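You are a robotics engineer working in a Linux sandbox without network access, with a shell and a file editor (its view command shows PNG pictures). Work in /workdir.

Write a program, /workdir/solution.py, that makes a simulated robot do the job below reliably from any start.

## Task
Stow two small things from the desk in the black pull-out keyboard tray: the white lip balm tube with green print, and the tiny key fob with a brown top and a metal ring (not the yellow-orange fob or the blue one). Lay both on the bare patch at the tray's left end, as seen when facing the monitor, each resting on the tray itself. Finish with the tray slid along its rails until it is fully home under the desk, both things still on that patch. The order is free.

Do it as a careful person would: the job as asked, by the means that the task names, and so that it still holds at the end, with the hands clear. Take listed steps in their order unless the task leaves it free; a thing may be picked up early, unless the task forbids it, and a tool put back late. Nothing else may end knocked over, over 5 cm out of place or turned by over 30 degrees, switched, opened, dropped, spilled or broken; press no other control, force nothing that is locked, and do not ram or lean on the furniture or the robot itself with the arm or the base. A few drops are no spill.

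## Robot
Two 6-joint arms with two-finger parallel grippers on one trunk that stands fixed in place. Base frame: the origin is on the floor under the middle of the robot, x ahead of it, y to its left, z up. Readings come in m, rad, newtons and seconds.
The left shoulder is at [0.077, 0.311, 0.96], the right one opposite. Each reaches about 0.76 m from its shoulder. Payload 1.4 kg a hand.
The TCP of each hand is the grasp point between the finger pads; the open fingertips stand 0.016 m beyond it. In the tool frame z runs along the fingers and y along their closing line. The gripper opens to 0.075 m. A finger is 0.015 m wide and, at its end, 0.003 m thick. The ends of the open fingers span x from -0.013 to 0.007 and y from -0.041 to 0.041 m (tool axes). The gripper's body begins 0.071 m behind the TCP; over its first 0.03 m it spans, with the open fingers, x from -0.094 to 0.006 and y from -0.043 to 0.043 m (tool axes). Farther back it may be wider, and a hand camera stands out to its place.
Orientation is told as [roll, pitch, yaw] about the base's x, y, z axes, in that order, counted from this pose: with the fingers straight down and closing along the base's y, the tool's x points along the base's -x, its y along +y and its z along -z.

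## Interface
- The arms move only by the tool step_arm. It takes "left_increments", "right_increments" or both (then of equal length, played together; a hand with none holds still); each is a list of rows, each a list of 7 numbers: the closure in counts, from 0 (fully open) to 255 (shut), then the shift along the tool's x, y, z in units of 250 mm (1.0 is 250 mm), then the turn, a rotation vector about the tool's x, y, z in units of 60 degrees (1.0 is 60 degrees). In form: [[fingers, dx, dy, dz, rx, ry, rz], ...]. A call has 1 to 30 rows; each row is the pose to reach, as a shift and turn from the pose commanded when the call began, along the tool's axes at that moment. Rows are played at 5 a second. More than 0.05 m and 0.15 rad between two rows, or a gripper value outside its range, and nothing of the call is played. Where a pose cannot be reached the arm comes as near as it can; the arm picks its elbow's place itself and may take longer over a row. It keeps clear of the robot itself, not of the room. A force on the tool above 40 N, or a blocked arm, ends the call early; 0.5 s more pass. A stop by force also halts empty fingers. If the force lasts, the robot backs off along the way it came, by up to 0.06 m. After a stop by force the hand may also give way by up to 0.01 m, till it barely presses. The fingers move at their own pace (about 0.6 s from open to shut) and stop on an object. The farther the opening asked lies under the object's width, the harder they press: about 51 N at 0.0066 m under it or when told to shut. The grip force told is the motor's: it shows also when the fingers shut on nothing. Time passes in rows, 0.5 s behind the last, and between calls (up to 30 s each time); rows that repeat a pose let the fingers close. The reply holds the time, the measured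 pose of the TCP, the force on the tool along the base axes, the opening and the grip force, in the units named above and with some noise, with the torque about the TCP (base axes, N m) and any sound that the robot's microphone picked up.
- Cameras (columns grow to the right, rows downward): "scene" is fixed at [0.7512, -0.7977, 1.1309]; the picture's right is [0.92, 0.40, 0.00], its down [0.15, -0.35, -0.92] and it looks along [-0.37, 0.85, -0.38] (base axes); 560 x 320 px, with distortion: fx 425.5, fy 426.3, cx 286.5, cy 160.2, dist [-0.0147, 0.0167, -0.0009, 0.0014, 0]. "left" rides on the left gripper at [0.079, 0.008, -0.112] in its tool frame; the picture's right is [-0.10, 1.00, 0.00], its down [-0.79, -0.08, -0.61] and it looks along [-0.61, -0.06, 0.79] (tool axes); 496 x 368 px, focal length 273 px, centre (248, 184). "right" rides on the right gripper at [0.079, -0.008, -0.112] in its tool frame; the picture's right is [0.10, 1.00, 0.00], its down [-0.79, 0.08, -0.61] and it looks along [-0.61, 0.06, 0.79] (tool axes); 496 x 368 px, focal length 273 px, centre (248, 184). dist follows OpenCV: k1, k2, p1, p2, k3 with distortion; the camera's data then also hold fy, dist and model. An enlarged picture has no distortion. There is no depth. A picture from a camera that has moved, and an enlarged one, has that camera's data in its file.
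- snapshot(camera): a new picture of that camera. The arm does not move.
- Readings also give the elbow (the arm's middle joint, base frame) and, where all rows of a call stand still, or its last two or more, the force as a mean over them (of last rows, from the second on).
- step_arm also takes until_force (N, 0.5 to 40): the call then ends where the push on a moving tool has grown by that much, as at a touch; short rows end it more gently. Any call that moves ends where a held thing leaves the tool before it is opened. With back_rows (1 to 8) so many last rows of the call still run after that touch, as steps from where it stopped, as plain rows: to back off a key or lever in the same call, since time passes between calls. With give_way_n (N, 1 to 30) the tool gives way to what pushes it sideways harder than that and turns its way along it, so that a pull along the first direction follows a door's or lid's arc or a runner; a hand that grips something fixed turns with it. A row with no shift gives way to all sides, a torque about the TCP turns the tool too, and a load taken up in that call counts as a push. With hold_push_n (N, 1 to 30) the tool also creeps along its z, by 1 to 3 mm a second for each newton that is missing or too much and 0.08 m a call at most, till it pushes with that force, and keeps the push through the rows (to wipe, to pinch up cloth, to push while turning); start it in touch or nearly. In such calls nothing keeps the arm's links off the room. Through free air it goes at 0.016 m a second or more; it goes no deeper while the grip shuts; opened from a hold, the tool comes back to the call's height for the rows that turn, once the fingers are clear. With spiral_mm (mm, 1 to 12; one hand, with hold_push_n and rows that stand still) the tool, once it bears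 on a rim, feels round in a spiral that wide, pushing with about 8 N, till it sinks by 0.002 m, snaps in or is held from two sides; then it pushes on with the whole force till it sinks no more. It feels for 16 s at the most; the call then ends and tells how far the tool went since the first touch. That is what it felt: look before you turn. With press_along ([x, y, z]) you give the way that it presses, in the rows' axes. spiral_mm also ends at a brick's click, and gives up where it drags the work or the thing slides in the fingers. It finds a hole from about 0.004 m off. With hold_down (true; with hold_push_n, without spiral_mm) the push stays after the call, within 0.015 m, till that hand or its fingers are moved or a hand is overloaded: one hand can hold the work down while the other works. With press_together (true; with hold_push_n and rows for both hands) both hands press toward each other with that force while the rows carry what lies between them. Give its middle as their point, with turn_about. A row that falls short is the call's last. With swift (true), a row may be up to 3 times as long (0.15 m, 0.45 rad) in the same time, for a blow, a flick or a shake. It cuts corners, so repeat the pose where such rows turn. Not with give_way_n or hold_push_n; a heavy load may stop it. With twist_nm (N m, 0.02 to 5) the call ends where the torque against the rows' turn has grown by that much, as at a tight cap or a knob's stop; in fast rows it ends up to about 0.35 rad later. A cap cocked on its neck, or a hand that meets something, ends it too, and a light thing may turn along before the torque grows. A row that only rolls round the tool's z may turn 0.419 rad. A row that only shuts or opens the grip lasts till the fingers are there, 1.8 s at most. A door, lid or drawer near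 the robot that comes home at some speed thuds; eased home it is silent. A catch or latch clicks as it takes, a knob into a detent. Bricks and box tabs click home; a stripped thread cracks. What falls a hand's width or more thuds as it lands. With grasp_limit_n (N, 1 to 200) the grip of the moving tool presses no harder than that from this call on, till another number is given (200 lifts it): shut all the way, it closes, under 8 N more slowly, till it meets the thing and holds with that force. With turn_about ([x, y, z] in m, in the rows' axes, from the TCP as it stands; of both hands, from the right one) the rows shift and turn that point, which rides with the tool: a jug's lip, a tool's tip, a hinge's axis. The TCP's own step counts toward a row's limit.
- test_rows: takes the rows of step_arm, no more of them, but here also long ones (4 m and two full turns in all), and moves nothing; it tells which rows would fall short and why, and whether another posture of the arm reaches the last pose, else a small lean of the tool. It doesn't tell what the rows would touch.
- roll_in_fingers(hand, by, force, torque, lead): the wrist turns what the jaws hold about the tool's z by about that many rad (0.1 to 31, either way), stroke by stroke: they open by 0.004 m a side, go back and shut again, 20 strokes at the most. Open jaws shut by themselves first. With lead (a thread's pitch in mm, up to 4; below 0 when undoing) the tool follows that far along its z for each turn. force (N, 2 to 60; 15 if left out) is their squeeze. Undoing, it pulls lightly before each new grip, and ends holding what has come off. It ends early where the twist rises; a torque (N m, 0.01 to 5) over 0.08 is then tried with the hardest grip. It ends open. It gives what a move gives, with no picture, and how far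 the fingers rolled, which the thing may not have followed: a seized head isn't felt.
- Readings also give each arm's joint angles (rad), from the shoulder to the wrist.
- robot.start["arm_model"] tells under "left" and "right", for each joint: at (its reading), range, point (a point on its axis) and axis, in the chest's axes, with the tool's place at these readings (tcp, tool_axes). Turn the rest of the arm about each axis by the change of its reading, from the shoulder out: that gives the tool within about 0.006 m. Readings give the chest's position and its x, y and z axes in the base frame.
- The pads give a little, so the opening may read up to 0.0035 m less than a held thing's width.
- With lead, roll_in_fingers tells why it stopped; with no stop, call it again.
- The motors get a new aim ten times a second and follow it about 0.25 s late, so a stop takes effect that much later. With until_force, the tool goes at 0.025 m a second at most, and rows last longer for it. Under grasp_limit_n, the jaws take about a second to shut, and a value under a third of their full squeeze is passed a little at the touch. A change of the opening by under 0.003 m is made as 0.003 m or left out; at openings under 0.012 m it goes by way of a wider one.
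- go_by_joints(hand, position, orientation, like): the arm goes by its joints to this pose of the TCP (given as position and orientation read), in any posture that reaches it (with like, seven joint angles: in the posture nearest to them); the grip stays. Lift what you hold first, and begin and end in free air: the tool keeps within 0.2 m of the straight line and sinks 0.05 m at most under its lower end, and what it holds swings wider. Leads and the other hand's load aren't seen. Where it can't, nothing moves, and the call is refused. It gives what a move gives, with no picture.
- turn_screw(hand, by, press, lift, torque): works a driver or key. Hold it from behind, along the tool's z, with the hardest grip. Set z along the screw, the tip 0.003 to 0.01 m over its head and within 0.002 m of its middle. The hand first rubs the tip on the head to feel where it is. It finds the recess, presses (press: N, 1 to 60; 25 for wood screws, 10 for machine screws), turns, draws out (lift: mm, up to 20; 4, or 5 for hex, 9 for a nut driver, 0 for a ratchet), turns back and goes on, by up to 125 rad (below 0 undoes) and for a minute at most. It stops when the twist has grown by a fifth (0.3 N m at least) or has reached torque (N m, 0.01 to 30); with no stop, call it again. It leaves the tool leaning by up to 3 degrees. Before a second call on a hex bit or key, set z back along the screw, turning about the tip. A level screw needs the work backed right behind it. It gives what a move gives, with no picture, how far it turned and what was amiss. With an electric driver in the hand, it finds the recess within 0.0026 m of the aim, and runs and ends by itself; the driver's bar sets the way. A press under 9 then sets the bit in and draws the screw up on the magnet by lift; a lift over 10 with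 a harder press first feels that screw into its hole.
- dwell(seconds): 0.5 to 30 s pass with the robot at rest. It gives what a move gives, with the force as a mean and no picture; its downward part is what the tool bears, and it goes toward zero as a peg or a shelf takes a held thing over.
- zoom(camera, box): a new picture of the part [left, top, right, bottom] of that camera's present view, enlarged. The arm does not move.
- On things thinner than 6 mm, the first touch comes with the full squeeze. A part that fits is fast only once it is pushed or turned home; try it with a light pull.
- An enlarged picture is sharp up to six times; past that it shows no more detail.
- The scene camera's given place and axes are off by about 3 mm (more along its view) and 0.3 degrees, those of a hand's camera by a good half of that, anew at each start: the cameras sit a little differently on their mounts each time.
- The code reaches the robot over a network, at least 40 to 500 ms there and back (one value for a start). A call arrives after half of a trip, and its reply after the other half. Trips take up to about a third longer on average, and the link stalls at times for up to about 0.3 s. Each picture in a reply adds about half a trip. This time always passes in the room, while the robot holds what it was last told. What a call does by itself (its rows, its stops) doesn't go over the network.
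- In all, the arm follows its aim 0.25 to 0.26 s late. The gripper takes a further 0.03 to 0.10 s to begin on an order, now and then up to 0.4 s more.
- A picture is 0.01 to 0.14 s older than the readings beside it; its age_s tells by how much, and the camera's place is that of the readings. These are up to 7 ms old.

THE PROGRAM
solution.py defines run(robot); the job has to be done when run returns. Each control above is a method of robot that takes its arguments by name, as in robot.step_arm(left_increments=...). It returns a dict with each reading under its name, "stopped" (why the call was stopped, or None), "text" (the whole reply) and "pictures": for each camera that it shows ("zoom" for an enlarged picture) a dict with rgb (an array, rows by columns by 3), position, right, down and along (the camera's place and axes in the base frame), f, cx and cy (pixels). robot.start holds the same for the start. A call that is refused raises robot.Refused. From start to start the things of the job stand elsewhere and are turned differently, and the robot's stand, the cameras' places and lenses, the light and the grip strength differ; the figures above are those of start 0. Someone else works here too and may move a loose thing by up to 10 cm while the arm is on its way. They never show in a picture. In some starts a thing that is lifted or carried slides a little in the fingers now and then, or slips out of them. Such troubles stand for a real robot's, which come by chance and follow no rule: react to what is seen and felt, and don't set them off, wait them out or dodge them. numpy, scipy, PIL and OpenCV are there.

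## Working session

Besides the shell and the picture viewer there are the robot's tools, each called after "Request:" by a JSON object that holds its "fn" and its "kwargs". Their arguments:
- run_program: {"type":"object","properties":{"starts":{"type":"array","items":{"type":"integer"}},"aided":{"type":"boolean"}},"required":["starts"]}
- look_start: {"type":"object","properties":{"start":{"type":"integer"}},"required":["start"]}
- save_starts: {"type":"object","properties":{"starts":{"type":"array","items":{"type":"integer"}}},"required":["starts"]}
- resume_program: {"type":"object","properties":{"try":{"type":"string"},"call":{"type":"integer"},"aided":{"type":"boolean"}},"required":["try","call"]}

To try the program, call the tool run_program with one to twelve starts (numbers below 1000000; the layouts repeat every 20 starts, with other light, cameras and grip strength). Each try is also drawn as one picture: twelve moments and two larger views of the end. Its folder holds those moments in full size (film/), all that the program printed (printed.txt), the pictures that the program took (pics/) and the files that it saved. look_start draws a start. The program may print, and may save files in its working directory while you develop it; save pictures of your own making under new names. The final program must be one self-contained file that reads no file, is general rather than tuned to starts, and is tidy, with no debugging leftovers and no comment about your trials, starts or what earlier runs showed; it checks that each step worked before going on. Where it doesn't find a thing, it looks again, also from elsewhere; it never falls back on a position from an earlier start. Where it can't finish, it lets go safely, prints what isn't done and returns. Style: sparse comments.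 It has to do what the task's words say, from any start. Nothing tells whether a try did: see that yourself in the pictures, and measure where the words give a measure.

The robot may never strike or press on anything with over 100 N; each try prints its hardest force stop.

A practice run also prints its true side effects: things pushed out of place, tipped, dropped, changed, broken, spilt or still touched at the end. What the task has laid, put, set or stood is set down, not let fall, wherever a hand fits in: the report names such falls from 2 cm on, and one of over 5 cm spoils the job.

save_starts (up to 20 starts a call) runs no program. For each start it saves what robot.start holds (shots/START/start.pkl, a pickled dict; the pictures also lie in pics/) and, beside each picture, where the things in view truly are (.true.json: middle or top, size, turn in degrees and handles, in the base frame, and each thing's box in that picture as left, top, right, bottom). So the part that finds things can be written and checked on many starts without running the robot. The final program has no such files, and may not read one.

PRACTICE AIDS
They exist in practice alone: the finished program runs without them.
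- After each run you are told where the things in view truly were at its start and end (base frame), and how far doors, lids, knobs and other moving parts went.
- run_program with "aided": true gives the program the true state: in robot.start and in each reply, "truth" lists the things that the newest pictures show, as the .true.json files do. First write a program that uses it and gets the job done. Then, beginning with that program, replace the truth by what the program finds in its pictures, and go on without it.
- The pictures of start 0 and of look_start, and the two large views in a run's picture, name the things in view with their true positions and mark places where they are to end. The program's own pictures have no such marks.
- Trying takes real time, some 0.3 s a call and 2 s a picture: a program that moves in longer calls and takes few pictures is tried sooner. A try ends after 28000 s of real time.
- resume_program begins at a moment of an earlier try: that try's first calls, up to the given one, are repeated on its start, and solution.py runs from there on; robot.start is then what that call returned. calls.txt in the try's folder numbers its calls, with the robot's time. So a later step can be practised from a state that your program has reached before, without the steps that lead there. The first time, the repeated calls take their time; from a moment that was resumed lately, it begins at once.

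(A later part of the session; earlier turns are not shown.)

Request:
{"fn": "run_program", "kwargs": {"starts": [100,101,102,103,104,105,106,107,108,109]}}

```text
start 100: the program ran to its end; ended at 220 s after 160 calls; force stops 0; side effects: none; picture: runs/019_start100/film.png
truly, at the start (base frame, m): lip balm middle [0.467, 0.099, 0.715], turned -45.0 degrees; keyboard tray top [0.487, -0.119, 0.568], turned -45.0 degrees; brown key fob middle [0.345, 0.227, 0.712], turned 57.0 degrees; keyboard tray middle [0.714, -0.284, 0.558], slid to 0.24 (shut 0.0, open 0.24); microphone boom wing knob middle [0.494, 0.462, 0.979], turned to 0.0 degrees (shut 0.0, open 90.0); microphone boom swivel middle [0.514, 0.441, 0.977], turned to -0.0 degrees (shut 0.0, open 60.0); microphone boom middle [0.542, 0.457, 1.003], turned to -0.0 degrees (shut 0.0, open 35.0); microphone stand middle [0.536, 0.456, 0.834], turned -45.0 degrees; microphone lead loop middle [0.626, 0.6, 0.995]; brown key fob's button middle [0.342, 0.243, 0.72], slid to -0.0 (shut 0.0, open 0.004); microphone middle [0.696, 0.598, 1.02], turned to -0.0 degrees (shut 0.0, open 30.0); lip balm cap middle [0.448, 0.079, 0.715], turned -45.0 degrees; pop filter middle [0.737, 0.554, 1.032], turned to 0.0 degrees (shut 0.0, open 45.0); router middle [0.714, 0.621, 0.763], turned -49.0 degrees; left speaker grille middle [0.733, 0.323, 0.849], turned -44.0 degrees; left clamp knob middle [0.513, 0.021, 0.637], turned to 0.0 degrees (shut 0.0, open 90.0)
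truly, at the end (base frame, m): lip balm middle [0.611, 0.041, 0.576], turned -50.0 degrees; keyboard tray top [0.656, 0.051, 0.568], turned -45.0 degrees; brown key fob middle [0.634, -0.008, 0.573], turned 32.0 degrees; keyboard tray middle [0.883, -0.114, 0.558], slid to 0.0 (shut 0.0, open 0.24); left ctrl key middle [0.666, -0.048, 0.593], slid to -0.0 (shut 0.0, open 0.004); system key middle [0.683, -0.064, 0.593], slid to -0.0 (shut 0.0, open 0.004); left clamp knob middle [0.513, 0.021, 0.637], turned to 0.0 degrees (shut 0.0, open 90.0); left Alt key middle [0.7, -0.081, 0.593], slid to -0.0 (shut 0.0, open 0.004); lip balm cap middle [0.59, 0.024, 0.576], turned -50.0 degrees; left shift key middle [0.687, -0.041, 0.594], slid to -0.0 (shut 0.0, open 0.004); brown key fob's button middle [0.639, 0.007, 0.581], slid to -0.0 (shut 0.0, open 0.004); Z key middle [0.708, -0.063, 0.594], slid to -0.0 (shut 0.0, open 0.004); X key middle [0.722, -0.076, 0.594], slid to -0.0 (shut 0.0, open 0.004); space key middle [0.75, -0.132, 0.593], slid to -0.0 (shut 0.0, open 0.004); C key middle [0.735, -0.09, 0.594], slid to -0.0 (shut 0.0, open 0.004); caps lock key middle [0.697, -0.024, 0.595], slid to -0.0 (shut 0.0, open 0.004)
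truly, parts that move: keyboard tray slides from 0 (shut) to 240 (open) mm: 240 at the start, -0 to 240 on the way, 0 at the end; microphone boom wing knob turns from 0 (shut) to 90 (open) degrees: 0 at the start, 0 to 0 on the way, 0 at the end; microphone boom swivel turns from 0 (shut) to 60 (open) degrees: -0 at the start, -0 to -0 on the way, -0 at the end; microphone boom turns from 0 (shut) to 35 (open) degrees: -0 at the start, -0 to -0 on the way, -0 at the end; brown key fob's button slides from 0 (shut) to 4 (open) mm: -0 at the start, -0 to -0 on the way, -0 at the end; microphone turns from 0 (shut) to 30 (open) degrees: -0 at the start, -0 to -0 on the way, -0 at the end; pop filter turns from 0 (shut) to 45 (open) degrees: 0 at the start, 0 to 0 on the way, 0 at the end; left clamp knob turns from 0 (shut) to 90 (open) degrees: 0 at the start, 0 to 0 on the way, 0 at the end
Done: the key fob and the lip balm lie on the patch, and the tray is home.

start 101: the program ran to its end; ended at 272 s after 168 calls; force stops 1, the hardest at 40 N; side effects: none; picture: runs/019_start101/film.png
truly, at the start (base frame, m): lip balm middle [0.467, 0.17, 0.715], turned -45.0 degrees; keyboard tray top [0.487, -0.048, 0.568], turned -45.0 degrees; brown key fob middle [0.418, 0.339, 0.712], turned -71.0 degrees; keyboard tray middle [0.714, -0.213, 0.558], slid to 0.24 (shut 0.0, open 0.24); lip balm cap middle [0.448, 0.15, 0.715], turned -45.0 degrees; brown key fob's button middle [0.432, 0.331, 0.72], slid to -0.0 (shut 0.0, open 0.004); left ctrl key middle [0.497, -0.146, 0.593], slid to -0.0 (shut 0.0, open 0.004); left shift key middle [0.517, -0.14, 0.594], slid to -0.0 (shut 0.0, open 0.004); caps lock key middle [0.527, -0.123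, 0.595], slid to -0.0 (shut 0.0, open 0.004); system key middle [0.514, -0.163, 0.593], slid to -0.0 (shut 0.0, open 0.004); left clamp knob middle [0.513, 0.091, 0.637], turned to 0.0 degrees (shut 0.0, open 90.0); Tab key middle [0.539, -0.108, 0.597], slid to -0.0 (shut 0.0, open 0.004); microphone boom swivel middle [0.514, 0.512, 0.977], turned to -0.0 degrees (shut 0.0, open 60.0); tick key middle [0.549, -0.091, 0.598], slid to -0.0 (shut 0.0, open 0.004); A key middle [0.546, -0.141, 0.595], slid to -0.0 (shut 0.0, open 0.004); Z key middle [0.539, -0.162, 0.594], slid to -0.0 (shut 0.0, open 0.004)
truly, at the end (base frame, m): lip balm middle [0.608, 0.123, 0.576], turned -46.0 degrees; keyboard tray top [0.656, 0.122, 0.568], turned -45.0 degrees; brown key fob middle [0.64, 0.107, 0.573], turned -160.0 degrees; keyboard tray middle [0.883, -0.043, 0.558], slid to -0.0 (shut 0.0, open 0.24); left clamp knob middle [0.513, 0.091, 0.637], turned to 0.0 degrees (shut 0.0, open 90.0); left ctrl key middle [0.666, 0.023, 0.593], slid to -0.0 (shut 0.0, open 0.004); system key middle [0.683, 0.006, 0.593], slid to -0.0 (shut 0.0, open 0.004); lip balm cap middle [0.589, 0.104, 0.576], turned -46.0 degrees; left Alt key middle [0.7, -0.011, 0.593], slid to -0.0 (shut 0.0, open 0.004); left shift key middle [0.686, 0.03, 0.594], slid to -0.0 (shut 0.0, open 0.004); brown key fob's button middle [0.633, 0.093, 0.581], slid to -0.0 (shut 0.0, open 0.004); Z key middle [0.708, 0.008, 0.594], slid to -0.0 (shut 0.0, open 0.004); X key middle [0.721, -0.006, 0.594], slid to -0.0 (shut 0.0, open 0.004); caps lock key middle [0.696, 0.046, 0.595], slid to -0.0 (shut 0.0, open 0.004); C key middle [0.735, -0.019, 0.594], slid to -0.0 (shut 0.0, open 0.004); space key middle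 [0.75, -0.061, 0.593], slid to -0.0 (shut 0.0, open 0.004)
truly, parts that move: keyboard tray slides from 0 (shut) to 240 (open) mm: 240 at the start, -0 to 240 on the way, -0 at the end; brown key fob's button slides from 0 (shut) to 4 (open) mm: -0 at the start, -0 to -0 on the way, -0 at the end; left ctrl key slides from 0 (shut) to 4 (open) mm: -0 at the start, -0 to -0 on the way, -0 at the end; left shift key slides from 0 (shut) to 4 (open) mm: -0 at the start, -0 to -0 on the way, -0 at the end; caps lock key slides from 0 (shut) to 4 (open) mm: -0 at the start, -0 to -0 on the way, -0 at the end; system key slides from 0 (shut) to 4 (open) mm: -0 at the start, -0 to -0 on the way, -0 at the end; left clamp knob turns from 0 (shut) to 90 (open) degrees: 0 at the start, 0 to 0 on the way, 0 at the end; Tab key slides from 0 (shut) to 4 (open) mm: -0 at the start, -0 to -0 on the way, -0 at the end
[150 t235.6] push(<function Job.plan_push.<locals>.<lambda> at 0x7f2fd5d6b420>, 0.5659525619697579) -> False
   !! 165 ['heard: thud']
   !! 166 ['stopped in row 5 (right hand): the force on the tool passed its limit at 40 N (the readings are fr
Done: the key fob and the lip balm lie on the patch, and the tray is home.

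start 102: the program ran to its end; ended at 263 s after 163 calls; force stops 0; side effects: none; picture: runs/019_start102/film.png
truly, at the start (base frame, m): lip balm middle [0.361, 0.134, 0.715], turned -45.0 degrees; keyboard tray top [0.381, -0.083, 0.568], turned -45.0 degrees; brown key fob middle [0.424, 0.23, 0.712], turned 76.0 degrees; keyboard tray middle [0.608, -0.249, 0.558], slid to 0.24 (shut 0.0, open 0.24); lip balm cap middle [0.342, 0.115, 0.715], turned -45.0 degrees; brown key fob's button middle [0.417, 0.244, 0.72], slid to -0.0 (shut 0.0, open 0.004); white remote's on button middle [0.503, 0.213, 0.723], slid to -0.0 (shut 0.0, open 0.001); white remote's cooler button middle [0.517, 0.199, 0.723], slid to -0.0 (shut 0.0, open 0.001); white remote's warmer button middle [0.522, 0.216, 0.723], slid to -0.0 (shut 0.0, open 0.001); white remote's mode button middle [0.537, 0.202, 0.723], slid to -0.0 (shut 0.0, open 0.001); left clamp knob middle [0.407, 0.056, 0.637], turned to 0.0 degrees (shut 0.0, open 90.0); white remote control middle [0.553, 0.197, 0.715], turned 72.0 degrees; microphone boom swivel middle [0.408, 0.477, 0.977], turned to -0.0 degrees (shut 0.0, open 60.0); microphone boom middle [0.435, 0.492, 1.003], turned to -0.0 degrees (shut 0.0, open 35.0); left ctrl key middle [0.391, -0.182, 0.593], slid to -0.0 (shut 0.0, open 0.004); caps lock key middle [0.421, -0.158, 0.595], slid to -0.0 (shut 0.0, open 0.004)
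truly, at the end (base frame, m): lip balm middle [0.51, 0.087, 0.576], turned -47.0 degrees; brown key fob middle [0.53, 0.04, 0.573], turned 45.0 degrees; keyboard tray middle [0.777, -0.079, 0.558], slid to 0.0 (shut 0.0, open 0.24); space key middle [0.644, -0.096, 0.593], slid to -0.0 (shut 0.0, open 0.004); right Alt key middle [0.694, -0.147, 0.593], slid to -0.0 (shut 0.0, open 0.004); left Alt key middle [0.594, -0.046, 0.593], slid to -0.0 (shut 0.0, open 0.004); Fn key middle [0.711, -0.164, 0.593], slid to -0.0 (shut 0.0, open 0.004); B key middle [0.656, -0.081, 0.594], slid to -0.0 (shut 0.0, open 0.004); N key middle [0.669, -0.095, 0.594], slid to -0.0 (shut 0.0, open 0.004); system key middle [0.577, -0.029, 0.593], slid to -0.0 (shut 0.0, open 0.004); V key middle [0.642, -0.068, 0.594], slid to -0.0 (shut 0.0, open 0.004); M key middle [0.683, -0.108, 0.594], slid to -0.0 (shut 0.0, open 0.004); C key middle [0.629, -0.054, 0.594], slid to -0.0 (shut 0.0, open 0.004); comma key middle [0.696, -0.122, 0.594], slid to -0.0 (shut 0.0, open 0.004); X key middle [0.616, -0.041, 0.594], slid to -0.0 (shut 0.0, open 0.004); menu key middle [0.727, -0.181, 0.593], slid to -0.0 (shut 0.0, open 0.004)
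truly, parts that move: keyboard tray slides from 0 (shut) to 240 (open) mm: 240 at the start, -0 to 240 on the way, 0 at the end; brown key fob's button slides from 0 (shut) to 4 (open) mm: -0 at the start, -0 to -0 on the way, -0 at the end; white remote's on button slides from 0 (shut) to 1 (open) mm: -0 at the start, -0 to -0 on the way, -0 at the end; white remote's cooler button slides from 0 (shut) to 1 (open) mm: -0 at the start, -0 to -0 on the way, -0 at the end; white remote's warmer button slides from 0 (shut) to 1 (open) mm: -0 at the start, -0 to -0 on the way, -0 at the end; white remote's mode button slides from 0 (shut) to 1 (open) mm: -0 at the start, -0 to -0 on the way, -0 at the end; left clamp knob turns from 0 (shut) to 90 (open) degrees: 0 at the start, 0 to 0 on the way, 0 at the end; microphone boom swivel turns from 0 (shut) to 60 (open) degrees: -0 at the start, -0 to -0 on the way, -0 at the end
   !! 159 ['heard: thud']
Done: the key fob and the lip balm lie on the patch, and the tray is home.

start 103: the program ran to its end; ended at 234 s after 166 calls; force stops 1, the hardest at 40 N; side effects: none; picture: runs/019_start103/film.png
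truly, at the start (base frame, m): lip balm middle [0.467, 0.169, 0.715], turned -45.0 degrees; keyboard tray top [0.487, -0.048, 0.568], turned -45.0 degrees; brown key fob middle [0.42, 0.336, 0.712], turned -5.0 degrees; keyboard tray middle [0.714, -0.213, 0.558], slid to 0.24 (shut 0.0, open 0.24); lip balm cap middle [0.448, 0.15, 0.715], turned -45.0 degrees; brown key fob's button middle [0.433, 0.346, 0.72], slid to -0.0 (shut 0.0, open 0.004); left clamp knob middle [0.513, 0.091, 0.637], turned to 0.0 degrees (shut 0.0, open 90.0); microphone boom swivel middle [0.514, 0.512, 0.977], turned to -0.0 degrees (shut 0.0, open 60.0); microphone boom wing knob middle [0.494, 0.532, 0.979], turned to 0.0 degrees (shut 0.0, open 90.0); white remote control middle [0.659, 0.232, 0.715], turned 72.0 degrees; microphone boom middle [0.542, 0.527, 1.003], turned to -0.0 degrees (shut 0.0, open 35.0); microphone stand middle [0.536, 0.527, 0.834], turned -45.0 degrees; left speaker grille middle [0.733, 0.394, 0.849], turned -44.0 degrees
truly, at the end (base frame, m): lip balm middle [0.616, 0.124, 0.576], turned -44.0 degrees; brown key fob middle [0.65, 0.098, 0.573], turned -136.0 degrees; keyboard tray middle [0.883, -0.044, 0.558], slid to -0.0 (shut 0.0, open 0.24); left clamp knob middle [0.513, 0.091, 0.637], turned to 0.0 degrees (shut 0.0, open 90.0); left ctrl key middle [0.666, 0.023, 0.593], slid to -0.0 (shut 0.0, open 0.004); system key middle [0.683, 0.006, 0.593], slid to -0.0 (shut 0.0, open 0.004); lip balm cap middle [0.597, 0.105, 0.576], turned -44.0 degrees; left Alt key middle [0.7, -0.011, 0.593], slid to -0.0 (shut 0.0, open 0.004); left shift key middle [0.687, 0.03, 0.594], slid to -0.0 (shut 0.0, open 0.004); brown key fob's button middle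 [0.648, 0.082, 0.581], slid to -0.0 (shut 0.0, open 0.004); Z key middle [0.708, 0.008, 0.594], slid to -0.0 (shut 0.0, open 0.004); X key middle [0.722, -0.006, 0.594], slid to -0.0 (shut 0.0, open 0.004); caps lock key middle [0.697, 0.047, 0.595], slid to -0.0 (shut 0.0, open 0.004); C key middle [0.735, -0.019, 0.594], slid to -0.0 (shut 0.0, open 0.004); A key middle [0.715, 0.028, 0.595], slid to -0.0 (shut 0.0, open 0.004); space key middle [0.75, -0.061, 0.593], slid to -0.0 (shut 0.0, open 0.004)
truly, parts that move: keyboard tray slides from 0 (shut) to 240 (open) mm: 240 at the start, -0 to 240 on the way, -0 at the end; brown key fob's button slides from 0 (shut) to 4 (open) mm: -0 at the start, -0 to -0 on the way, -0 at the end; left clamp knob turns from 0 (shut) to 90 (open) degrees: 0 at the start, 0 to 0 on the way, 0 at the end; microphone boom swivel turns from 0 (shut) to 60 (open) degrees: -0 at the start, -0 to -0 on the way, -0 at the end; microphone boom wing knob turns from 0 (shut) to 90 (open) degrees: 0 at the start, 0 to 0 on the way, 0 at the end; microphone boom turns from 0 (shut) to 35 (open) degrees: -0 at the start, -0 to -0 on the way, -0 at the end; left ctrl key slides from 0 (shut) to 4 (open) mm: -0 at the start, -0 to -0 on the way, -0 at the end; left shift key slides from 0 (shut) to 4 (open) mm: -0 at the start, -0 to -0 on the way, -0 at the end
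   !! 164 ['stopped in row 3 (right hand): the force on the tool passed its limit at 40 N (the readings are fr
Done: the key fob and the lip balm lie on the patch, and the tray is home.

start 104: the program ran to its end; ended at 261 s after 157 calls; force stops 0; side effects: none; picture: runs/019_start104/film.png
truly, at the start (base frame, m): lip balm middle [0.396, 0.099, 0.715], turned -45.0 degrees; keyboard tray top [0.416, -0.119, 0.568], turned -45.0 degrees; brown key fob middle [0.411, 0.245, 0.712], turned -58.0 degrees; keyboard tray middle [0.643, -0.284, 0.558], slid to 0.24 (shut 0.0, open 0.24); lip balm cap middle [0.378, 0.079, 0.715], turned -45.0 degrees; brown key fob's button middle [0.426, 0.24, 0.72], slid to -0.0 (shut 0.0, open 0.004); left ctrl key middle [0.426, -0.217, 0.593], slid to -0.0 (shut 0.0, open 0.004); left shift key middle [0.446, -0.211, 0.594], slid to -0.0 (shut 0.0, open 0.004); system key middle [0.443, -0.234, 0.593], slid to -0.0 (shut 0.0, open 0.004); caps lock key middle [0.456, -0.194, 0.595], slid to -0.0 (shut 0.0, open 0.004); Z key middle [0.468, -0.233, 0.594], slid to -0.0 (shut 0.0, open 0.004); left Alt key middle [0.46, -0.251, 0.593], slid to -0.0 (shut 0.0, open 0.004); A key middle [0.475, -0.212, 0.595], slid to -0.0 (shut 0.0, open 0.004); Tab key middle [0.468, -0.179, 0.597], slid to -0.0 (shut 0.0, open 0.004); Q key middle [0.485, -0.196, 0.597], slid to -0.0 (shut 0.0, open 0.004); S key middle [0.488, -0.226, 0.595], slid to -0.0 (shut 0.0, open 0.004)
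truly, at the end (base frame, m): lip balm middle [0.538, 0.055, 0.576], turned -47.0 degrees; keyboard tray top [0.586, 0.051, 0.568], turned -45.0 degrees; brown key fob middle [0.563, 0.026, 0.573], turned -155.0 degrees; keyboard tray middle [0.813, -0.114, 0.558], slid to 0.0 (shut 0.0, open 0.24); left Alt key middle [0.629, -0.081, 0.593], slid to -0.0 (shut 0.0, open 0.004); space key middle [0.679, -0.132, 0.593], slid to -0.0 (shut 0.0, open 0.004); system key middle [0.612, -0.064, 0.593], slid to -0.0 (shut 0.0, open 0.004); left ctrl key middle [0.596, -0.048, 0.593], slid to -0.0 (shut 0.0, open 0.004); C key middle [0.664, -0.09, 0.594], slid to -0.0 (shut 0.0, open 0.004); V key middle [0.678, -0.103, 0.594], slid to -0.0 (shut 0.0, open 0.004); X key middle [0.651, -0.076, 0.594], slid to -0.0 (shut 0.0, open 0.004); B key middle [0.691, -0.117, 0.594], slid to -0.0 (shut 0.0, open 0.004); Z key middle [0.638, -0.063, 0.594], slid to -0.0 (shut 0.0, open 0.004); right Alt key middle [0.729, -0.183, 0.593], slid to -0.0 (shut 0.0, open 0.004); N key middle [0.704, -0.13, 0.594], slid to -0.0 (shut 0.0, open 0.004); left shift key middle [0.616, -0.041, 0.594], slid to -0.0 (shut 0.0, open 0.004)
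truly, parts that move: keyboard tray slides from 0 (shut) to 240 (open) mm: 240 at the start, -0 to 240 on the way, 0 at the end; brown key fob's button slides from 0 (shut) to 4 (open) mm: -0 at the start, -0 to -0 on the way, -0 at the end; left ctrl key slides from 0 (shut) to 4 (open) mm: -0 at the start, -0 to -0 on the way, -0 at the end; left shift key slides from 0 (shut) to 4 (open) mm: -0 at the start, -0 to -0 on the way, -0 at the end; system key slides from 0 (shut) to 4 (open) mm: -0 at the start, -0 to -0 on the way, -0 at the end; caps lock key slides from 0 (shut) to 4 (open) mm: -0 at the start, -0 to -0 on the way, -0 at the end; Z key slides from 0 (shut) to 4 (open) mm: -0 at the start, -0 to -0 on the way, -0 at the end; left Alt key slides from 0 (shut) to 4 (open) mm: -0 at the start, -0 to -0 on the way, -0 at the end
Done: the key fob and the lip balm lie on the patch, and the tray is home.

start 105: the program ran to its end; ended at 241 s after 162 calls; force stops 0; side effects: none; picture: runs/019_start105/film.png
truly, at the start (base frame, m): lip balm middle [0.467, 0.099, 0.715], turned -45.0 degrees; keyboard tray top [0.487, -0.119, 0.568], turned -45.0 degrees; brown key fob middle [0.429, 0.144, 0.712], turned -171.0 degrees; keyboard tray middle [0.714, -0.284, 0.558], slid to 0.24 (shut 0.0, open 0.24); brown key fob's button middle [0.419, 0.132, 0.72], slid to -0.0 (shut 0.0, open 0.004); lip balm cap middle [0.448, 0.079, 0.715], turned -45.0 degrees; white remote's on button middle [0.609, 0.177, 0.723], slid to -0.0 (shut 0.0, open 0.001); microphone boom swivel middle [0.514, 0.441, 0.977], turned to -0.0 degrees (shut 0.0, open 60.0); microphone boom wing knob middle [0.494, 0.462, 0.979], turned to 0.0 degrees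 (shut 0.0, open 90.0); white remote's cooler button middle [0.623, 0.163, 0.723], slid to -0.0 (shut 0.0, open 0.001); white remote's warmer button middle [0.629, 0.18, 0.723], slid to -0.0 (shut 0.0, open 0.001); white remote's mode button middle [0.643, 0.166, 0.723], slid to -0.0 (shut 0.0, open 0.001); microphone boom middle [0.542, 0.457, 1.003], turned to -0.0 degrees (shut 0.0, open 35.0); left clamp knob middle [0.513, 0.021, 0.637], turned to 0.0 degrees (shut 0.0, open 90.0); white remote control middle [0.659, 0.161, 0.715], turned 72.0 degrees; microphone stand middle [0.536, 0.456, 0.834], turned -45.0 degrees
truly, at the end (base frame, m): lip balm middle [0.627, 0.042, 0.576], turned -49.0 degrees; keyboard tray top [0.656, 0.051, 0.568], turned -45.0 degrees; brown key fob middle [0.622, 0.064, 0.573], turned 175.0 degrees; keyboard tray middle [0.883, -0.114, 0.558], slid to -0.0 (shut 0.0, open 0.24); left clamp knob middle [0.513, 0.021, 0.637], turned to 0.0 degrees (shut 0.0, open 90.0); left ctrl key middle [0.666, -0.048, 0.593], slid to -0.0 (shut 0.0, open 0.004); system key middle [0.683, -0.064, 0.593], slid to -0.0 (shut 0.0, open 0.004); left Alt key middle [0.7, -0.081, 0.593], slid to -0.0 (shut 0.0, open 0.004); lip balm cap middle [0.607, 0.024, 0.576], turned -49.0 degrees; left shift key middle [0.687, -0.041, 0.594], slid to -0.0 (shut 0.0, open 0.004); Z key middle [0.708, -0.063, 0.594], slid to -0.0 (shut 0.0, open 0.004); X key middle [0.722, -0.076, 0.594], slid to -0.0 (shut 0.0, open 0.004); caps lock key middle [0.697, -0.024, 0.595], slid to -0.0 (shut 0.0, open 0.004); C key middle [0.735, -0.09, 0.594], slid to -0.0 (shut 0.0, open 0.004); brown key fob's button middle [0.61, 0.055, 0.581], slid to -0.0 (shut 0.0, open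 0.004); space key middle [0.75, -0.132, 0.593], slid to -0.0 (shut 0.0, open 0.004)
truly, parts that move: keyboard tray slides from 0 (shut) to 240 (open) mm: 240 at the start, -0 to 240 on the way, -0 at the end; brown key fob's button slides from 0 (shut) to 4 (open) mm: -0 at the start, -0 to -0 on the way, -0 at the end; white remote's on button slides from 0 (shut) to 1 (open) mm: -0 at the start, -0 to -0 on the way, -0 at the end; microphone boom swivel turns from 0 (shut) to 60 (open) degrees: -0 at the start, -0 to -0 on the way, -0 at the end; microphone boom wing knob turns from 0 (shut) to 90 (open) degrees: 0 at the start, 0 to 0 on the way, 0 at the end; white remote's cooler button slides from 0 (shut) to 1 (open) mm: -0 at the start, -0 to -0 on the way, -0 at the end; white remote's warmer button slides from 0 (shut) to 1 (open) mm: -0 at the start, -0 to -0 on the way, -0 at the end; white remote's mode button slides from 0 (shut) to 1 (open) mm: -0 at the start, -0 to -0 on the way, -0 at the end
   !! 158 ['heard: thud']
Done: the key fob and the lip balm lie on the patch, and the tray is home.

start 106: the program ran to its end; ended at 269 s after 175 calls; force stops 0; side effects: none; picture: runs/019_start106/film.png
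truly, at the start (base frame, m): lip balm middle [0.432, 0.134, 0.715], turned -45.0 degrees; keyboard tray top [0.451, -0.083, 0.568], turned -45.0 degrees; brown key fob middle [0.392, 0.162, 0.712], turned 147.0 degrees; keyboard tray middle [0.678, -0.249, 0.558], slid to 0.24 (shut 0.0, open 0.24); brown key fob's button middle [0.377, 0.16, 0.72], slid to -0.0 (shut 0.0, open 0.004); lip balm cap middle [0.413, 0.115, 0.715], turned -45.0 degrees; left clamp knob middle [0.477, 0.056, 0.637], turned to 0.0 degrees (shut 0.0, open 90.0); microphone boom swivel middle [0.479, 0.477, 0.977], turned to -0.0 degrees (shut 0.0, open 60.0); microphone boom wing knob middle [0.459, 0.497, 0.979], turned to 0.0 degrees (shut 0.0, open 90.0); white remote control middle [0.624, 0.196, 0.715], turned 72.0 degrees; microphone boom middle [0.506, 0.492, 1.003], turned to -0.0 degrees (shut 0.0, open 35.0)
truly, at the end (base frame, m): lip balm middle [0.581, 0.089, 0.576], turned -43.0 degrees; keyboard tray top [0.621, 0.086, 0.568], turned -45.0 degrees; brown key fob middle [0.594, 0.051, 0.573], turned 48.0 degrees; keyboard tray middle [0.848, -0.079, 0.558], slid to 0.0 (shut 0.0, open 0.24); left ctrl key middle [0.631, -0.012, 0.593], slid to -0.0 (shut 0.0, open 0.004); system key middle [0.648, -0.029, 0.593], slid to -0.0 (shut 0.0, open 0.004); left Alt key middle [0.664, -0.046, 0.593], slid to -0.0 (shut 0.0, open 0.004); left clamp knob middle [0.477, 0.056, 0.637], turned to 0.0 degrees (shut 0.0, open 90.0); left shift key middle [0.651, -0.006, 0.594], slid to -0.0 (shut 0.0, open 0.004); Z key middle [0.673, -0.028, 0.594], slid to -0.0 (shut 0.0, open 0.004); X key middle [0.686, -0.041, 0.594], slid to -0.0 (shut 0.0, open 0.004); space key middle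 [0.714, -0.097, 0.593], slid to -0.0 (shut 0.0, open 0.004); lip balm cap middle [0.563, 0.069, 0.576], turned -43.0 degrees; C key middle [0.699, -0.055, 0.594], slid to -0.0 (shut 0.0, open 0.004); V key middle [0.713, -0.068, 0.594], slid to -0.0 (shut 0.0, open 0.004); caps lock key middle [0.661, 0.011, 0.595], slid to -0.0 (shut 0.0, open 0.004)
truly, parts that move: keyboard tray slides from 0 (shut) to 240 (open) mm: 240 at the start, -0 to 240 on the way, 0 at the end; brown key fob's button slides from 0 (shut) to 4 (open) mm: -0 at the start, -0 to -0 on the way, -0 at the end; left clamp knob turns from 0 (shut) to 90 (open) degrees: 0 at the start, 0 to 0 on the way, 0 at the end; microphone boom swivel turns from 0 (shut) to 60 (open) degrees: -0 at the start, -0 to -0 on the way, -0 at the end; microphone boom wing knob turns from 0 (shut) to 90 (open) degrees: 0 at the start, 0 to 0 on the way, 0 at the end; microphone boom turns from 0 (shut) to 35 (open) degrees: -0 at the start, -0 to -0 on the way, -0 at the end; left ctrl key slides from 0 (shut) to 4 (open) mm: -0 at the start, -0 to -0 on the way, -0 at the end; left shift key slides from 0 (shut) to 4 (open) mm: -0 at the start, -0 to -0 on the way, -0 at the end
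[146 t210.6] push(<function Job.plan_push.<locals>.<lambda> at 0x7ffa9ce57b00>, 0.5575415397637681) -> False
Done: the key fob and the lip balm lie on the patch, and the tray is home.

start 107: the program ran to its end; ended at 222 s after 163 calls; force stops 0; side effects: none; picture: runs/019_start107/film.png
truly, at the start (base frame, m): lip balm middle [0.467, 0.17, 0.715], turned -45.0 degrees; keyboard tray top [0.487, -0.048, 0.568], turned -45.0 degrees; brown key fob middle [0.499, 0.315, 0.712], turned -57.0 degrees; keyboard tray middle [0.714, -0.213, 0.558], slid to 0.24 (shut 0.0, open 0.24); lip balm cap middle [0.448, 0.15, 0.715], turned -45.0 degrees; brown key fob's button middle [0.515, 0.311, 0.72], slid to -0.0 (shut 0.0, open 0.004); microphone boom swivel middle [0.514, 0.512, 0.977], turned to -0.0 degrees (shut 0.0, open 60.0); microphone boom middle [0.541, 0.528, 1.003], turned to -0.0 degrees (shut 0.0, open 35.0); left clamp knob middle [0.513, 0.091, 0.637], turned to 0.0 degrees (shut 0.0, open 90.0); left ctrl key middle [0.497, -0.146, 0.593], slid to -0.0 (shut 0.0, open 0.004); left shift key middle [0.517, -0.14, 0.594], slid to -0.0 (shut 0.0, open 0.004); caps lock key middle [0.527, -0.123, 0.595], slid to -0.0 (shut 0.0, open 0.004); system key middle [0.514, -0.163, 0.593], slid to -0.0 (shut 0.0, open 0.004); Tab key middle [0.539, -0.108, 0.597], slid to -0.0 (shut 0.0, open 0.004); tick key middle [0.549, -0.091, 0.598], slid to -0.0 (shut 0.0, open 0.004); white remote control middle [0.659, 0.232, 0.715], turned 72.0 degrees
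truly, at the end (base frame, m): lip balm middle [0.618, 0.125, 0.576], turned -47.0 degrees; keyboard tray top [0.656, 0.122, 0.568], turned -45.0 degrees; brown key fob middle [0.636, 0.09, 0.573], turned -155.0 degrees; keyboard tray middle [0.883, -0.043, 0.558], slid to -0.0 (shut 0.0, open 0.24); left clamp knob middle [0.513, 0.091, 0.637], turned to 0.0 degrees (shut 0.0, open 90.0); left ctrl key middle [0.666, 0.023, 0.593], slid to -0.0 (shut 0.0, open 0.004); brown key fob's button middle [0.63, 0.076, 0.581], slid to -0.0 (shut 0.0, open 0.004); lip balm cap middle [0.598, 0.107, 0.576], turned -47.0 degrees; system key middle [0.683, 0.007, 0.593], slid to -0.0 (shut 0.0, open 0.004); left Alt key middle [0.7, -0.01, 0.593], slid to -0.0 (shut 0.0, open 0.004); left shift key middle [0.687, 0.03, 0.594], slid to -0.0 (shut 0.0, open 0.004); Z key middle [0.708, 0.008, 0.594], slid to -0.0 (shut 0.0, open 0.004); caps lock key middle [0.697, 0.047, 0.595], slid to -0.0 (shut 0.0, open 0.004); X key middle [0.722, -0.005, 0.594], slid to -0.0 (shut 0.0, open 0.004); A key middle [0.715, 0.028, 0.595], slid to -0.0 (shut 0.0, open 0.004); C key middle [0.735, -0.019, 0.594], slid to -0.0 (shut 0.0, open 0.004)
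truly, parts that move: keyboard tray slides from 0 (shut) to 240 (open) mm: 240 at the start, -0 to 240 on the way, -0 at the end; brown key fob's button slides from 0 (shut) to 4 (open) mm: -0 at the start, -0 to -0 on the way, -0 at the end; microphone boom swivel turns from 0 (shut) to 60 (open) degrees: -0 at the start, -0 to -0 on the way, -0 at the end; microphone boom turns from 0 (shut) to 35 (open) degrees: -0 at the start, -0 to -0 on the way, -0 at the end; left clamp knob turns from 0 (shut) to 90 (open) degrees: 0 at the start, 0 to 0 on the way, 0 at the end; left ctrl key slides from 0 (shut) to 4 (open) mm: -0 at the start, -0 to -0 on the way, -0 at the end; left shift key slides from 0 (shut) to 4 (open) mm: -0 at the start, -0 to -0 on the way, -0 at the end; caps lock key slides from 0 (shut) to 4 (open) mm: -0 at the start, -0 to -0 on the way, -0 at the end
   !! 159 ['heard: thud']
Done: the key fob and the lip balm lie on the patch, and the tray is home.

start 108: the program ran to its end; ended at 297 s after 155 calls; force stops 1, the hardest at 40 N; side effects: none; picture: runs/019_start108/film.png
truly, at the start (base frame, m): lip balm middle [0.396, 0.099, 0.715], turned -45.0 degrees; keyboard tray top [0.416, -0.119, 0.568], turned -45.0 degrees; brown key fob middle [0.331, 0.13, 0.712], turned 155.0 degrees; keyboard tray middle [0.643, -0.284, 0.558], slid to 0.24 (shut 0.0, open 0.24); brown key fob's button middle [0.316, 0.126, 0.72], slid to -0.0 (shut 0.0, open 0.004); lip balm cap middle [0.378, 0.079, 0.715], turned -45.0 degrees; white remote's on button middle [0.538, 0.177, 0.723], slid to -0.0 (shut 0.0, open 0.001); white remote's cooler button middle [0.552, 0.163, 0.723], slid to -0.0 (shut 0.0, open 0.001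); microphone boom swivel middle [0.444, 0.441, 0.977], turned to -0.0 degrees (shut 0.0, open 60.0); microphone boom wing knob middle [0.423, 0.462, 0.979], turned to 0.0 degrees (shut 0.0, open 90.0); left clamp knob middle [0.442, 0.021, 0.637], turned to 0.0 degrees (shut 0.0, open 90.0); left ctrl key middle [0.426, -0.217, 0.593], slid to -0.0 (shut 0.0, open 0.004); white remote control middle [0.588, 0.161, 0.715], turned 72.0 degrees; left shift key middle [0.446, -0.211, 0.594], slid to -0.0 (shut 0.0, open 0.004); caps lock key middle [0.456, -0.194, 0.595], slid to -0.0 (shut 0.0, open 0.004); Tab key middle [0.468, -0.179, 0.597], slid to -0.0 (shut 0.0, open 0.004)
truly, at the end (base frame, m): lip balm middle [0.544, 0.051, 0.576], turned -52.0 degrees; brown key fob middle [0.565, -0.001, 0.573], turned 34.0 degrees; keyboard tray middle [0.813, -0.114, 0.558], slid to -0.0 (shut 0.0, open 0.24); left Alt key middle [0.629, -0.081, 0.593], slid to -0.0 (shut 0.0, open 0.004); system key middle [0.612, -0.064, 0.593], slid to -0.0 (shut 0.0, open 0.004); space key middle [0.679, -0.132, 0.593], slid to -0.0 (shut 0.0, open 0.004); left ctrl key middle [0.596, -0.048, 0.593], slid to -0.0 (shut 0.0, open 0.004); X key middle [0.651, -0.076, 0.594], slid to -0.0 (shut 0.0, open 0.004); C key middle [0.664, -0.09, 0.594], slid to -0.0 (shut 0.0, open 0.004); Z key middle [0.638, -0.063, 0.594], slid to -0.0 (shut 0.0, open 0.004); V key middle [0.678, -0.103, 0.594], slid to -0.0 (shut 0.0, open 0.004); B key middle [0.691, -0.117, 0.594], slid to -0.0 (shut 0.0, open 0.004); left shift key middle [0.616, -0.041, 0.594], slid to -0.0 (shut 0.0, open 0.004); right Alt key middle [0.729, -0.183, 0.593], slid to -0.0 (shut 0.0, open 0.004); D key middle [0.671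, -0.07, 0.595], slid to -0.0 (shut 0.0, open 0.004); S key middle [0.658, -0.056, 0.595], slid to -0.0 (shut 0.0, open 0.004)
truly, parts that move: keyboard tray slides from 0 (shut) to 240 (open) mm: 240 at the start, -0 to 240 on the way, -0 at the end; brown key fob's button slides from 0 (shut) to 4 (open) mm: -0 at the start, -0 to -0 on the way, -0 at the end; white remote's on button slides from 0 (shut) to 1 (open) mm: -0 at the start, -0 to -0 on the way, -0 at the end; white remote's cooler button slides from 0 (shut) to 1 (open) mm: -0 at the start, -0 to -0 on the way, -0 at the end; microphone boom swivel turns from 0 (shut) to 60 (open) degrees: -0 at the start, -0 to -0 on the way, -0 at the end; microphone boom wing knob turns from 0 (shut) to 90 (open) degrees: 0 at the start, 0 to 0 on the way, 0 at the end; left clamp knob turns from 0 (shut) to 90 (open) degrees: 0 at the start, 0 to 0 on the way, 0 at the end; left ctrl key slides from 0 (shut) to 4 (open) mm: -0 at the start, -0 to -0 on the way, -0 at the end
   !! 153 ['stopped in row 6 (right hand): the force on the tool passed its limit at 40 N (the readings are fr
Done: the key fob and the lip balm lie on the patch, and the tray is home.

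start 109: the program ran to its end; ended at 172 s after 137 calls; force stops 0; side effects: none; picture: runs/019_start109/film.png
truly, at the start (base frame, m): lip balm middle [0.432, 0.205, 0.715], turned -45.0 degrees; keyboard tray top [0.451, -0.012, 0.568], turned -45.0 degrees; brown key fob middle [0.391, 0.272, 0.712], turned -61.0 degrees; keyboard tray middle [0.678, -0.178, 0.558], slid to 0.24 (shut 0.0, open 0.24); brown key fob's button middle [0.406, 0.267, 0.72], slid to -0.0 (shut 0.0, open 0.004); lip balm cap middle [0.413, 0.186, 0.715], turned -45.0 degrees; white remote's on button middle [0.573, 0.284, 0.723], slid to -0.0 (shut 0.0, open 0.001); white remote's cooler button middle [0.588, 0.27, 0.723], slid to -0.0 (shut 0.0, open 0.001); white remote's warmer button middle [0.593, 0.286, 0.723], slid to -0.0 (shut 0.0, open 0.001); white remote's mode button middle [0.608, 0.272, 0.723], slid to -0.0 (shut 0.0, open 0.001); microphone boom swivel middle [0.479, 0.548, 0.977], turned to -0.0 degrees (shut 0.0, open 60.0); white remote control middle [0.624, 0.267, 0.715], turned 72.0 degrees; microphone boom wing knob middle [0.458, 0.568, 0.979], turned to 0.0 degrees (shut 0.0, open 90.0); microphone boom middle [0.506, 0.563, 1.003], turned to -0.0 degrees (shut 0.0, open 35.0); left clamp knob middle [0.477, 0.127, 0.637], turned to 0.0 degrees (shut 0.0, open 90.0); left speaker grille middle [0.697, 0.43, 0.849], turned -44.0 degrees
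truly, at the end (base frame, m): lip balm middle [0.414, -0.007, 0.576], turned -43.0 degrees; keyboard tray top [0.451, -0.012, 0.568], turned -45.0 degrees; brown key fob middle [0.499, 0.017, 0.573], turned -167.0 degrees; keyboard tray middle [0.678, -0.178, 0.558], slid to 0.24 (shut 0.0, open 0.24); left ctrl key middle [0.462, -0.111, 0.593], slid to -0.0 (shut 0.0, open 0.004); system key middle [0.478, -0.128, 0.593], slid to -0.0 (shut 0.0, open 0.004); left Alt key middle [0.495, -0.145, 0.593], slid to -0.0 (shut 0.0, open 0.004); left shift key middle [0.482, -0.104, 0.594], slid to -0.0 (shut 0.0, open 0.004); Z key middle [0.503, -0.126, 0.594], slid to -0.0 (shut 0.0, open 0.004); lip balm cap middle [0.396, -0.027, 0.576], turned -43.0 degrees; caps lock key middle [0.492, -0.088, 0.595], slid to -0.0 (shut 0.0, open 0.004); X key middle [0.517, -0.14, 0.594], slid to -0.0 (shut 0.0, open 0.004); A key middle [0.51, -0.106, 0.595], slid to -0.0 (shut 0.0, open 0.004); C key middle [0.53, -0.153, 0.594], slid to -0.0 (shut 0.0, open 0.004); S key middle [0.524, -0.12, 0.595], slid to -0.0 (shut 0.0, open 0.004); Tab key middle [0.504, -0.072, 0.597], slid to -0.0 (shut 0.0, open 0.004)
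truly, parts that move: keyboard tray slides from 0 (shut) to 240 (open) mm: 240 at the start, 240 to 240 on the way, 240 at the end; brown key fob's button slides from 0 (shut) to 4 (open) mm: -0 at the start, -0 to -0 on the way, -0 at the end; white remote's on button slides from 0 (shut) to 1 (open) mm: -0 at the start, -0 to -0 on the way, -0 at the end; white remote's cooler button slides from 0 (shut) to 1 (open) mm: -0 at the start, -0 to -0 on the way, -0 at the end; white remote's warmer button slides from 0 (shut) to 1 (open) mm: -0 at the start, -0 to -0 on the way, -0 at the end; white remote's mode button slides from 0 (shut) to 1 (open) mm: -0 at the start, -0 to -0 on the way, -0 at the end; microphone boom swivel turns from 0 (shut) to 60 (open) degrees: -0 at the start, -0 to -0 on the way, -0 at the end; microphone boom wing knob turns from 0 (shut) to 90 (open) degrees: 0 at the start, 0 to 0 on the way, 0 at the end
[137 t171.9] settle([ 0.04  -0.153  0.547](90,52,0)) -> False @[ 0.0381 -0.1558  0.5432](89,51,-1) d[14. 20. 1
Not done (the right hand didn't get before the tray): the tray isn't home.
```

```bash
cd /workdir; tail -32 runs/019_start109/trace.txt | cut -c1-200; tail -22 runs/019_start109/calls.txt | cut -c1-220; cat dev/raw.py
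```

```text
  push [110] @[ 0.0263 -0.0998  0.6053](89,45,-0) d[-1.  2. -1.] F[ 0. -1.  3.] tray None
  push [111] @[ 0.0267 -0.0992  0.6029](89,45,-0) d[-2.  1. -2.] F[-0.  0.  3.] tray None
  push [112] @[ 0.026 -0.1    0.6  ](89,45,-0) d[-1.  2. -2.] F[-0. -2.  3.] tray None
  push [113] @[ 0.0265 -0.0991  0.5972](89,45,-0) d[-1.  1. -2.] F[ 2. -0.  4.] tray None
  push [114] @[ 0.0266 -0.0984  0.5946](89,45,-0) d[-2.  0. -3.] F[ 1. -1.  3.] tray None
  push [115] @[ 0.0264 -0.0988  0.5911](89,45,-0) d[-1.  1. -2.] F[0. 0. 6.] tray None
  push [116] @[ 0.0259 -0.0996  0.5881](89,45,-0) d[-1.  2. -2.] F[ 1. -1.  5.] tray None
  push [117] @[ 0.026  -0.0995  0.5849](89,45,-0) d[-1.  1. -2.] F[ 0. -1.  3.] tray None
  push [118] @[ 0.0263 -0.0985  0.582 ](89,45,-0) d[-1.  1. -2.] F[-0. -0.  3.] tray None
  push [119] @[ 0.0262 -0.099   0.5795](90,45,-0) d[-1.  1. -2.] F[ 1. -0.  3.] tray None
  push [120] @[ 0.026  -0.0995  0.576 ](90,45,-0) d[-1.  1. -2.] F[ 0. -0.  2.] tray None
  push [121] @[ 0.0263 -0.0983  0.5729](90,45,-0) d[-1.  0. -2.] F[ 1. -1.  5.] tray None
  push [122] @[ 0.0257 -0.0995  0.5698](90,45,-0) d[-1.  2. -2.] F[-0.  1.  2.] tray None
  push [123] @[ 0.026  -0.0987  0.5669](90,45,0) d[-1.  1. -2.] F[ 1. -1.  5.] tray None
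  push [124] @[ 0.0259 -0.0988  0.5643](90,45,0) d[-1.  1. -2.] F[ 1. -1.  6.] tray None
  push [125] @[ 0.0259 -0.0984  0.5616](90,45,-0) d[-1.  0. -3.] F[-0. -1.  4.] tray None
  push [126] @[ 0.0264 -0.0977  0.5607](90,45,0) d[-1. -0. -5.] F[ 1. -1.  7.] tray None
  push [127] @[ 0.0268 -0.0966  0.5607](90,45,0) d[-2. -1. -8.] F[-1. -4.  8.] tray None
  push [128] @[ 0.0276 -0.0941  0.5603](90,46,1) d[ -3.  -4. -10.] F[-1. -4. 10.] tray None
  push [129] @[ 0.0263 -0.0975  0.5612](90,46,0) d[-1. -0.  0.] F[ 0.  0. -6.] tray None
[129 t162.4] touch_down(0.5559999999999999) -> 0.5520197641960176 @[ 0.0263 -0.0975  0.5612](90,46,0) d[-1. -0.  0.] F[ 0.  0. -6.] w0.0
  push [130] @[ 0.0247 -0.0996  0.5871](90,45,0) d[0. 2. 2.] F[ 0. -0. -4.] tray None
[130 t163.6] feel_tray() -> 0.5470197641960176
  push [131] @[ 0.0411 -0.1508  0.5894](90,52,-0) d[-1. -2. -2.] F[0. 2. 0.] tray None
  push [132] @[ 0.0378 -0.1563  0.5468](89,51,-1) d[2. 3. 0.] F[1. 1. 2.] tray None
  push [133] @[ 0.0376 -0.1562  0.5436](89,51,-1) d[5. 7. 4.] F[3. 1. 3.] tray None
  push [134] @[ 0.0373 -0.1569  0.5431](89,51,-1) d[ 7. 10.  8.] F[1. 2. 0.] tray None
  push [135] @[ 0.0374 -0.1568  0.543 ](89,51,-1) d[10. 14. 12.] F[ 2.  2. -1.] tray None
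  push [136] @[ 0.0382 -0.156   0.5431](89,51,-1) d[12. 17. 16.] F[3. 2. 2.] tray None
  push [137] @[ 0.0381 -0.1558  0.5432](89,51,-1) d[14. 20. 19.] F[2. 4. 3.] tray None
[137 t171.9] settle([ 0.04  -0.153  0.547](90,52,0)) -> False @[ 0.0381 -0.1558  0.5432](89,51,-1) d[14. 20. 19.] F[2. 4. 3.] w0.0
Not done (the right hand didn't get before the tray): the tray isn't home.
116 151.1 s step_arm
117 151.9 s step_arm
118 152.8 s step_arm
119 153.6 s step_arm
120 154.5 s step_arm
121 155.3 s step_arm
122 156.2 s step_arm
123 157.1 s step_arm
124 157.9 s step_arm
125 158.8 s step_arm
126 159.6 s step_arm
127 160.5 s step_arm
128 161.3 s step_arm
129 162.4 s step_arm
130 163.6 s step_arm
131 165.8 s step_arm
132 167.6 s step_arm
133 168.5 s step_arm
134 169.3 s step_arm
135 170.2 s step_arm
136 171.1 s step_arm
137 171.9 s step_arm
import sys,pickle,numpy as np
np.set_printoptions(precision=4,suppress=True,linewidth=220)
L=pickle.load(open(f'runs/{sys.argv[1]}/log.pkl','rb'))
for rng in sys.argv[2:]:
  a,b=map(int,rng.split('-'))
  for i in range(a,b+1):
    name,kw,r,fr=L[i]
    side='right' if 'right_increments' in kw else 'left'
    if name!='step_arm': print(i,name); continue
    o,ax=fr
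    rows=np.array(kw[side+'_increments'])
    print(i,side[0],f"t{r['clock']}",len(rows),'p',(np.array(r[side+'_position'])-o)@ax,'F',np.round(np.array(r[side+'_force'])@ax),'q',np.array(r[side+'_joint angles']),'w',r[side+'_gripper_width'],r['stopped'] or '')
  print()
```

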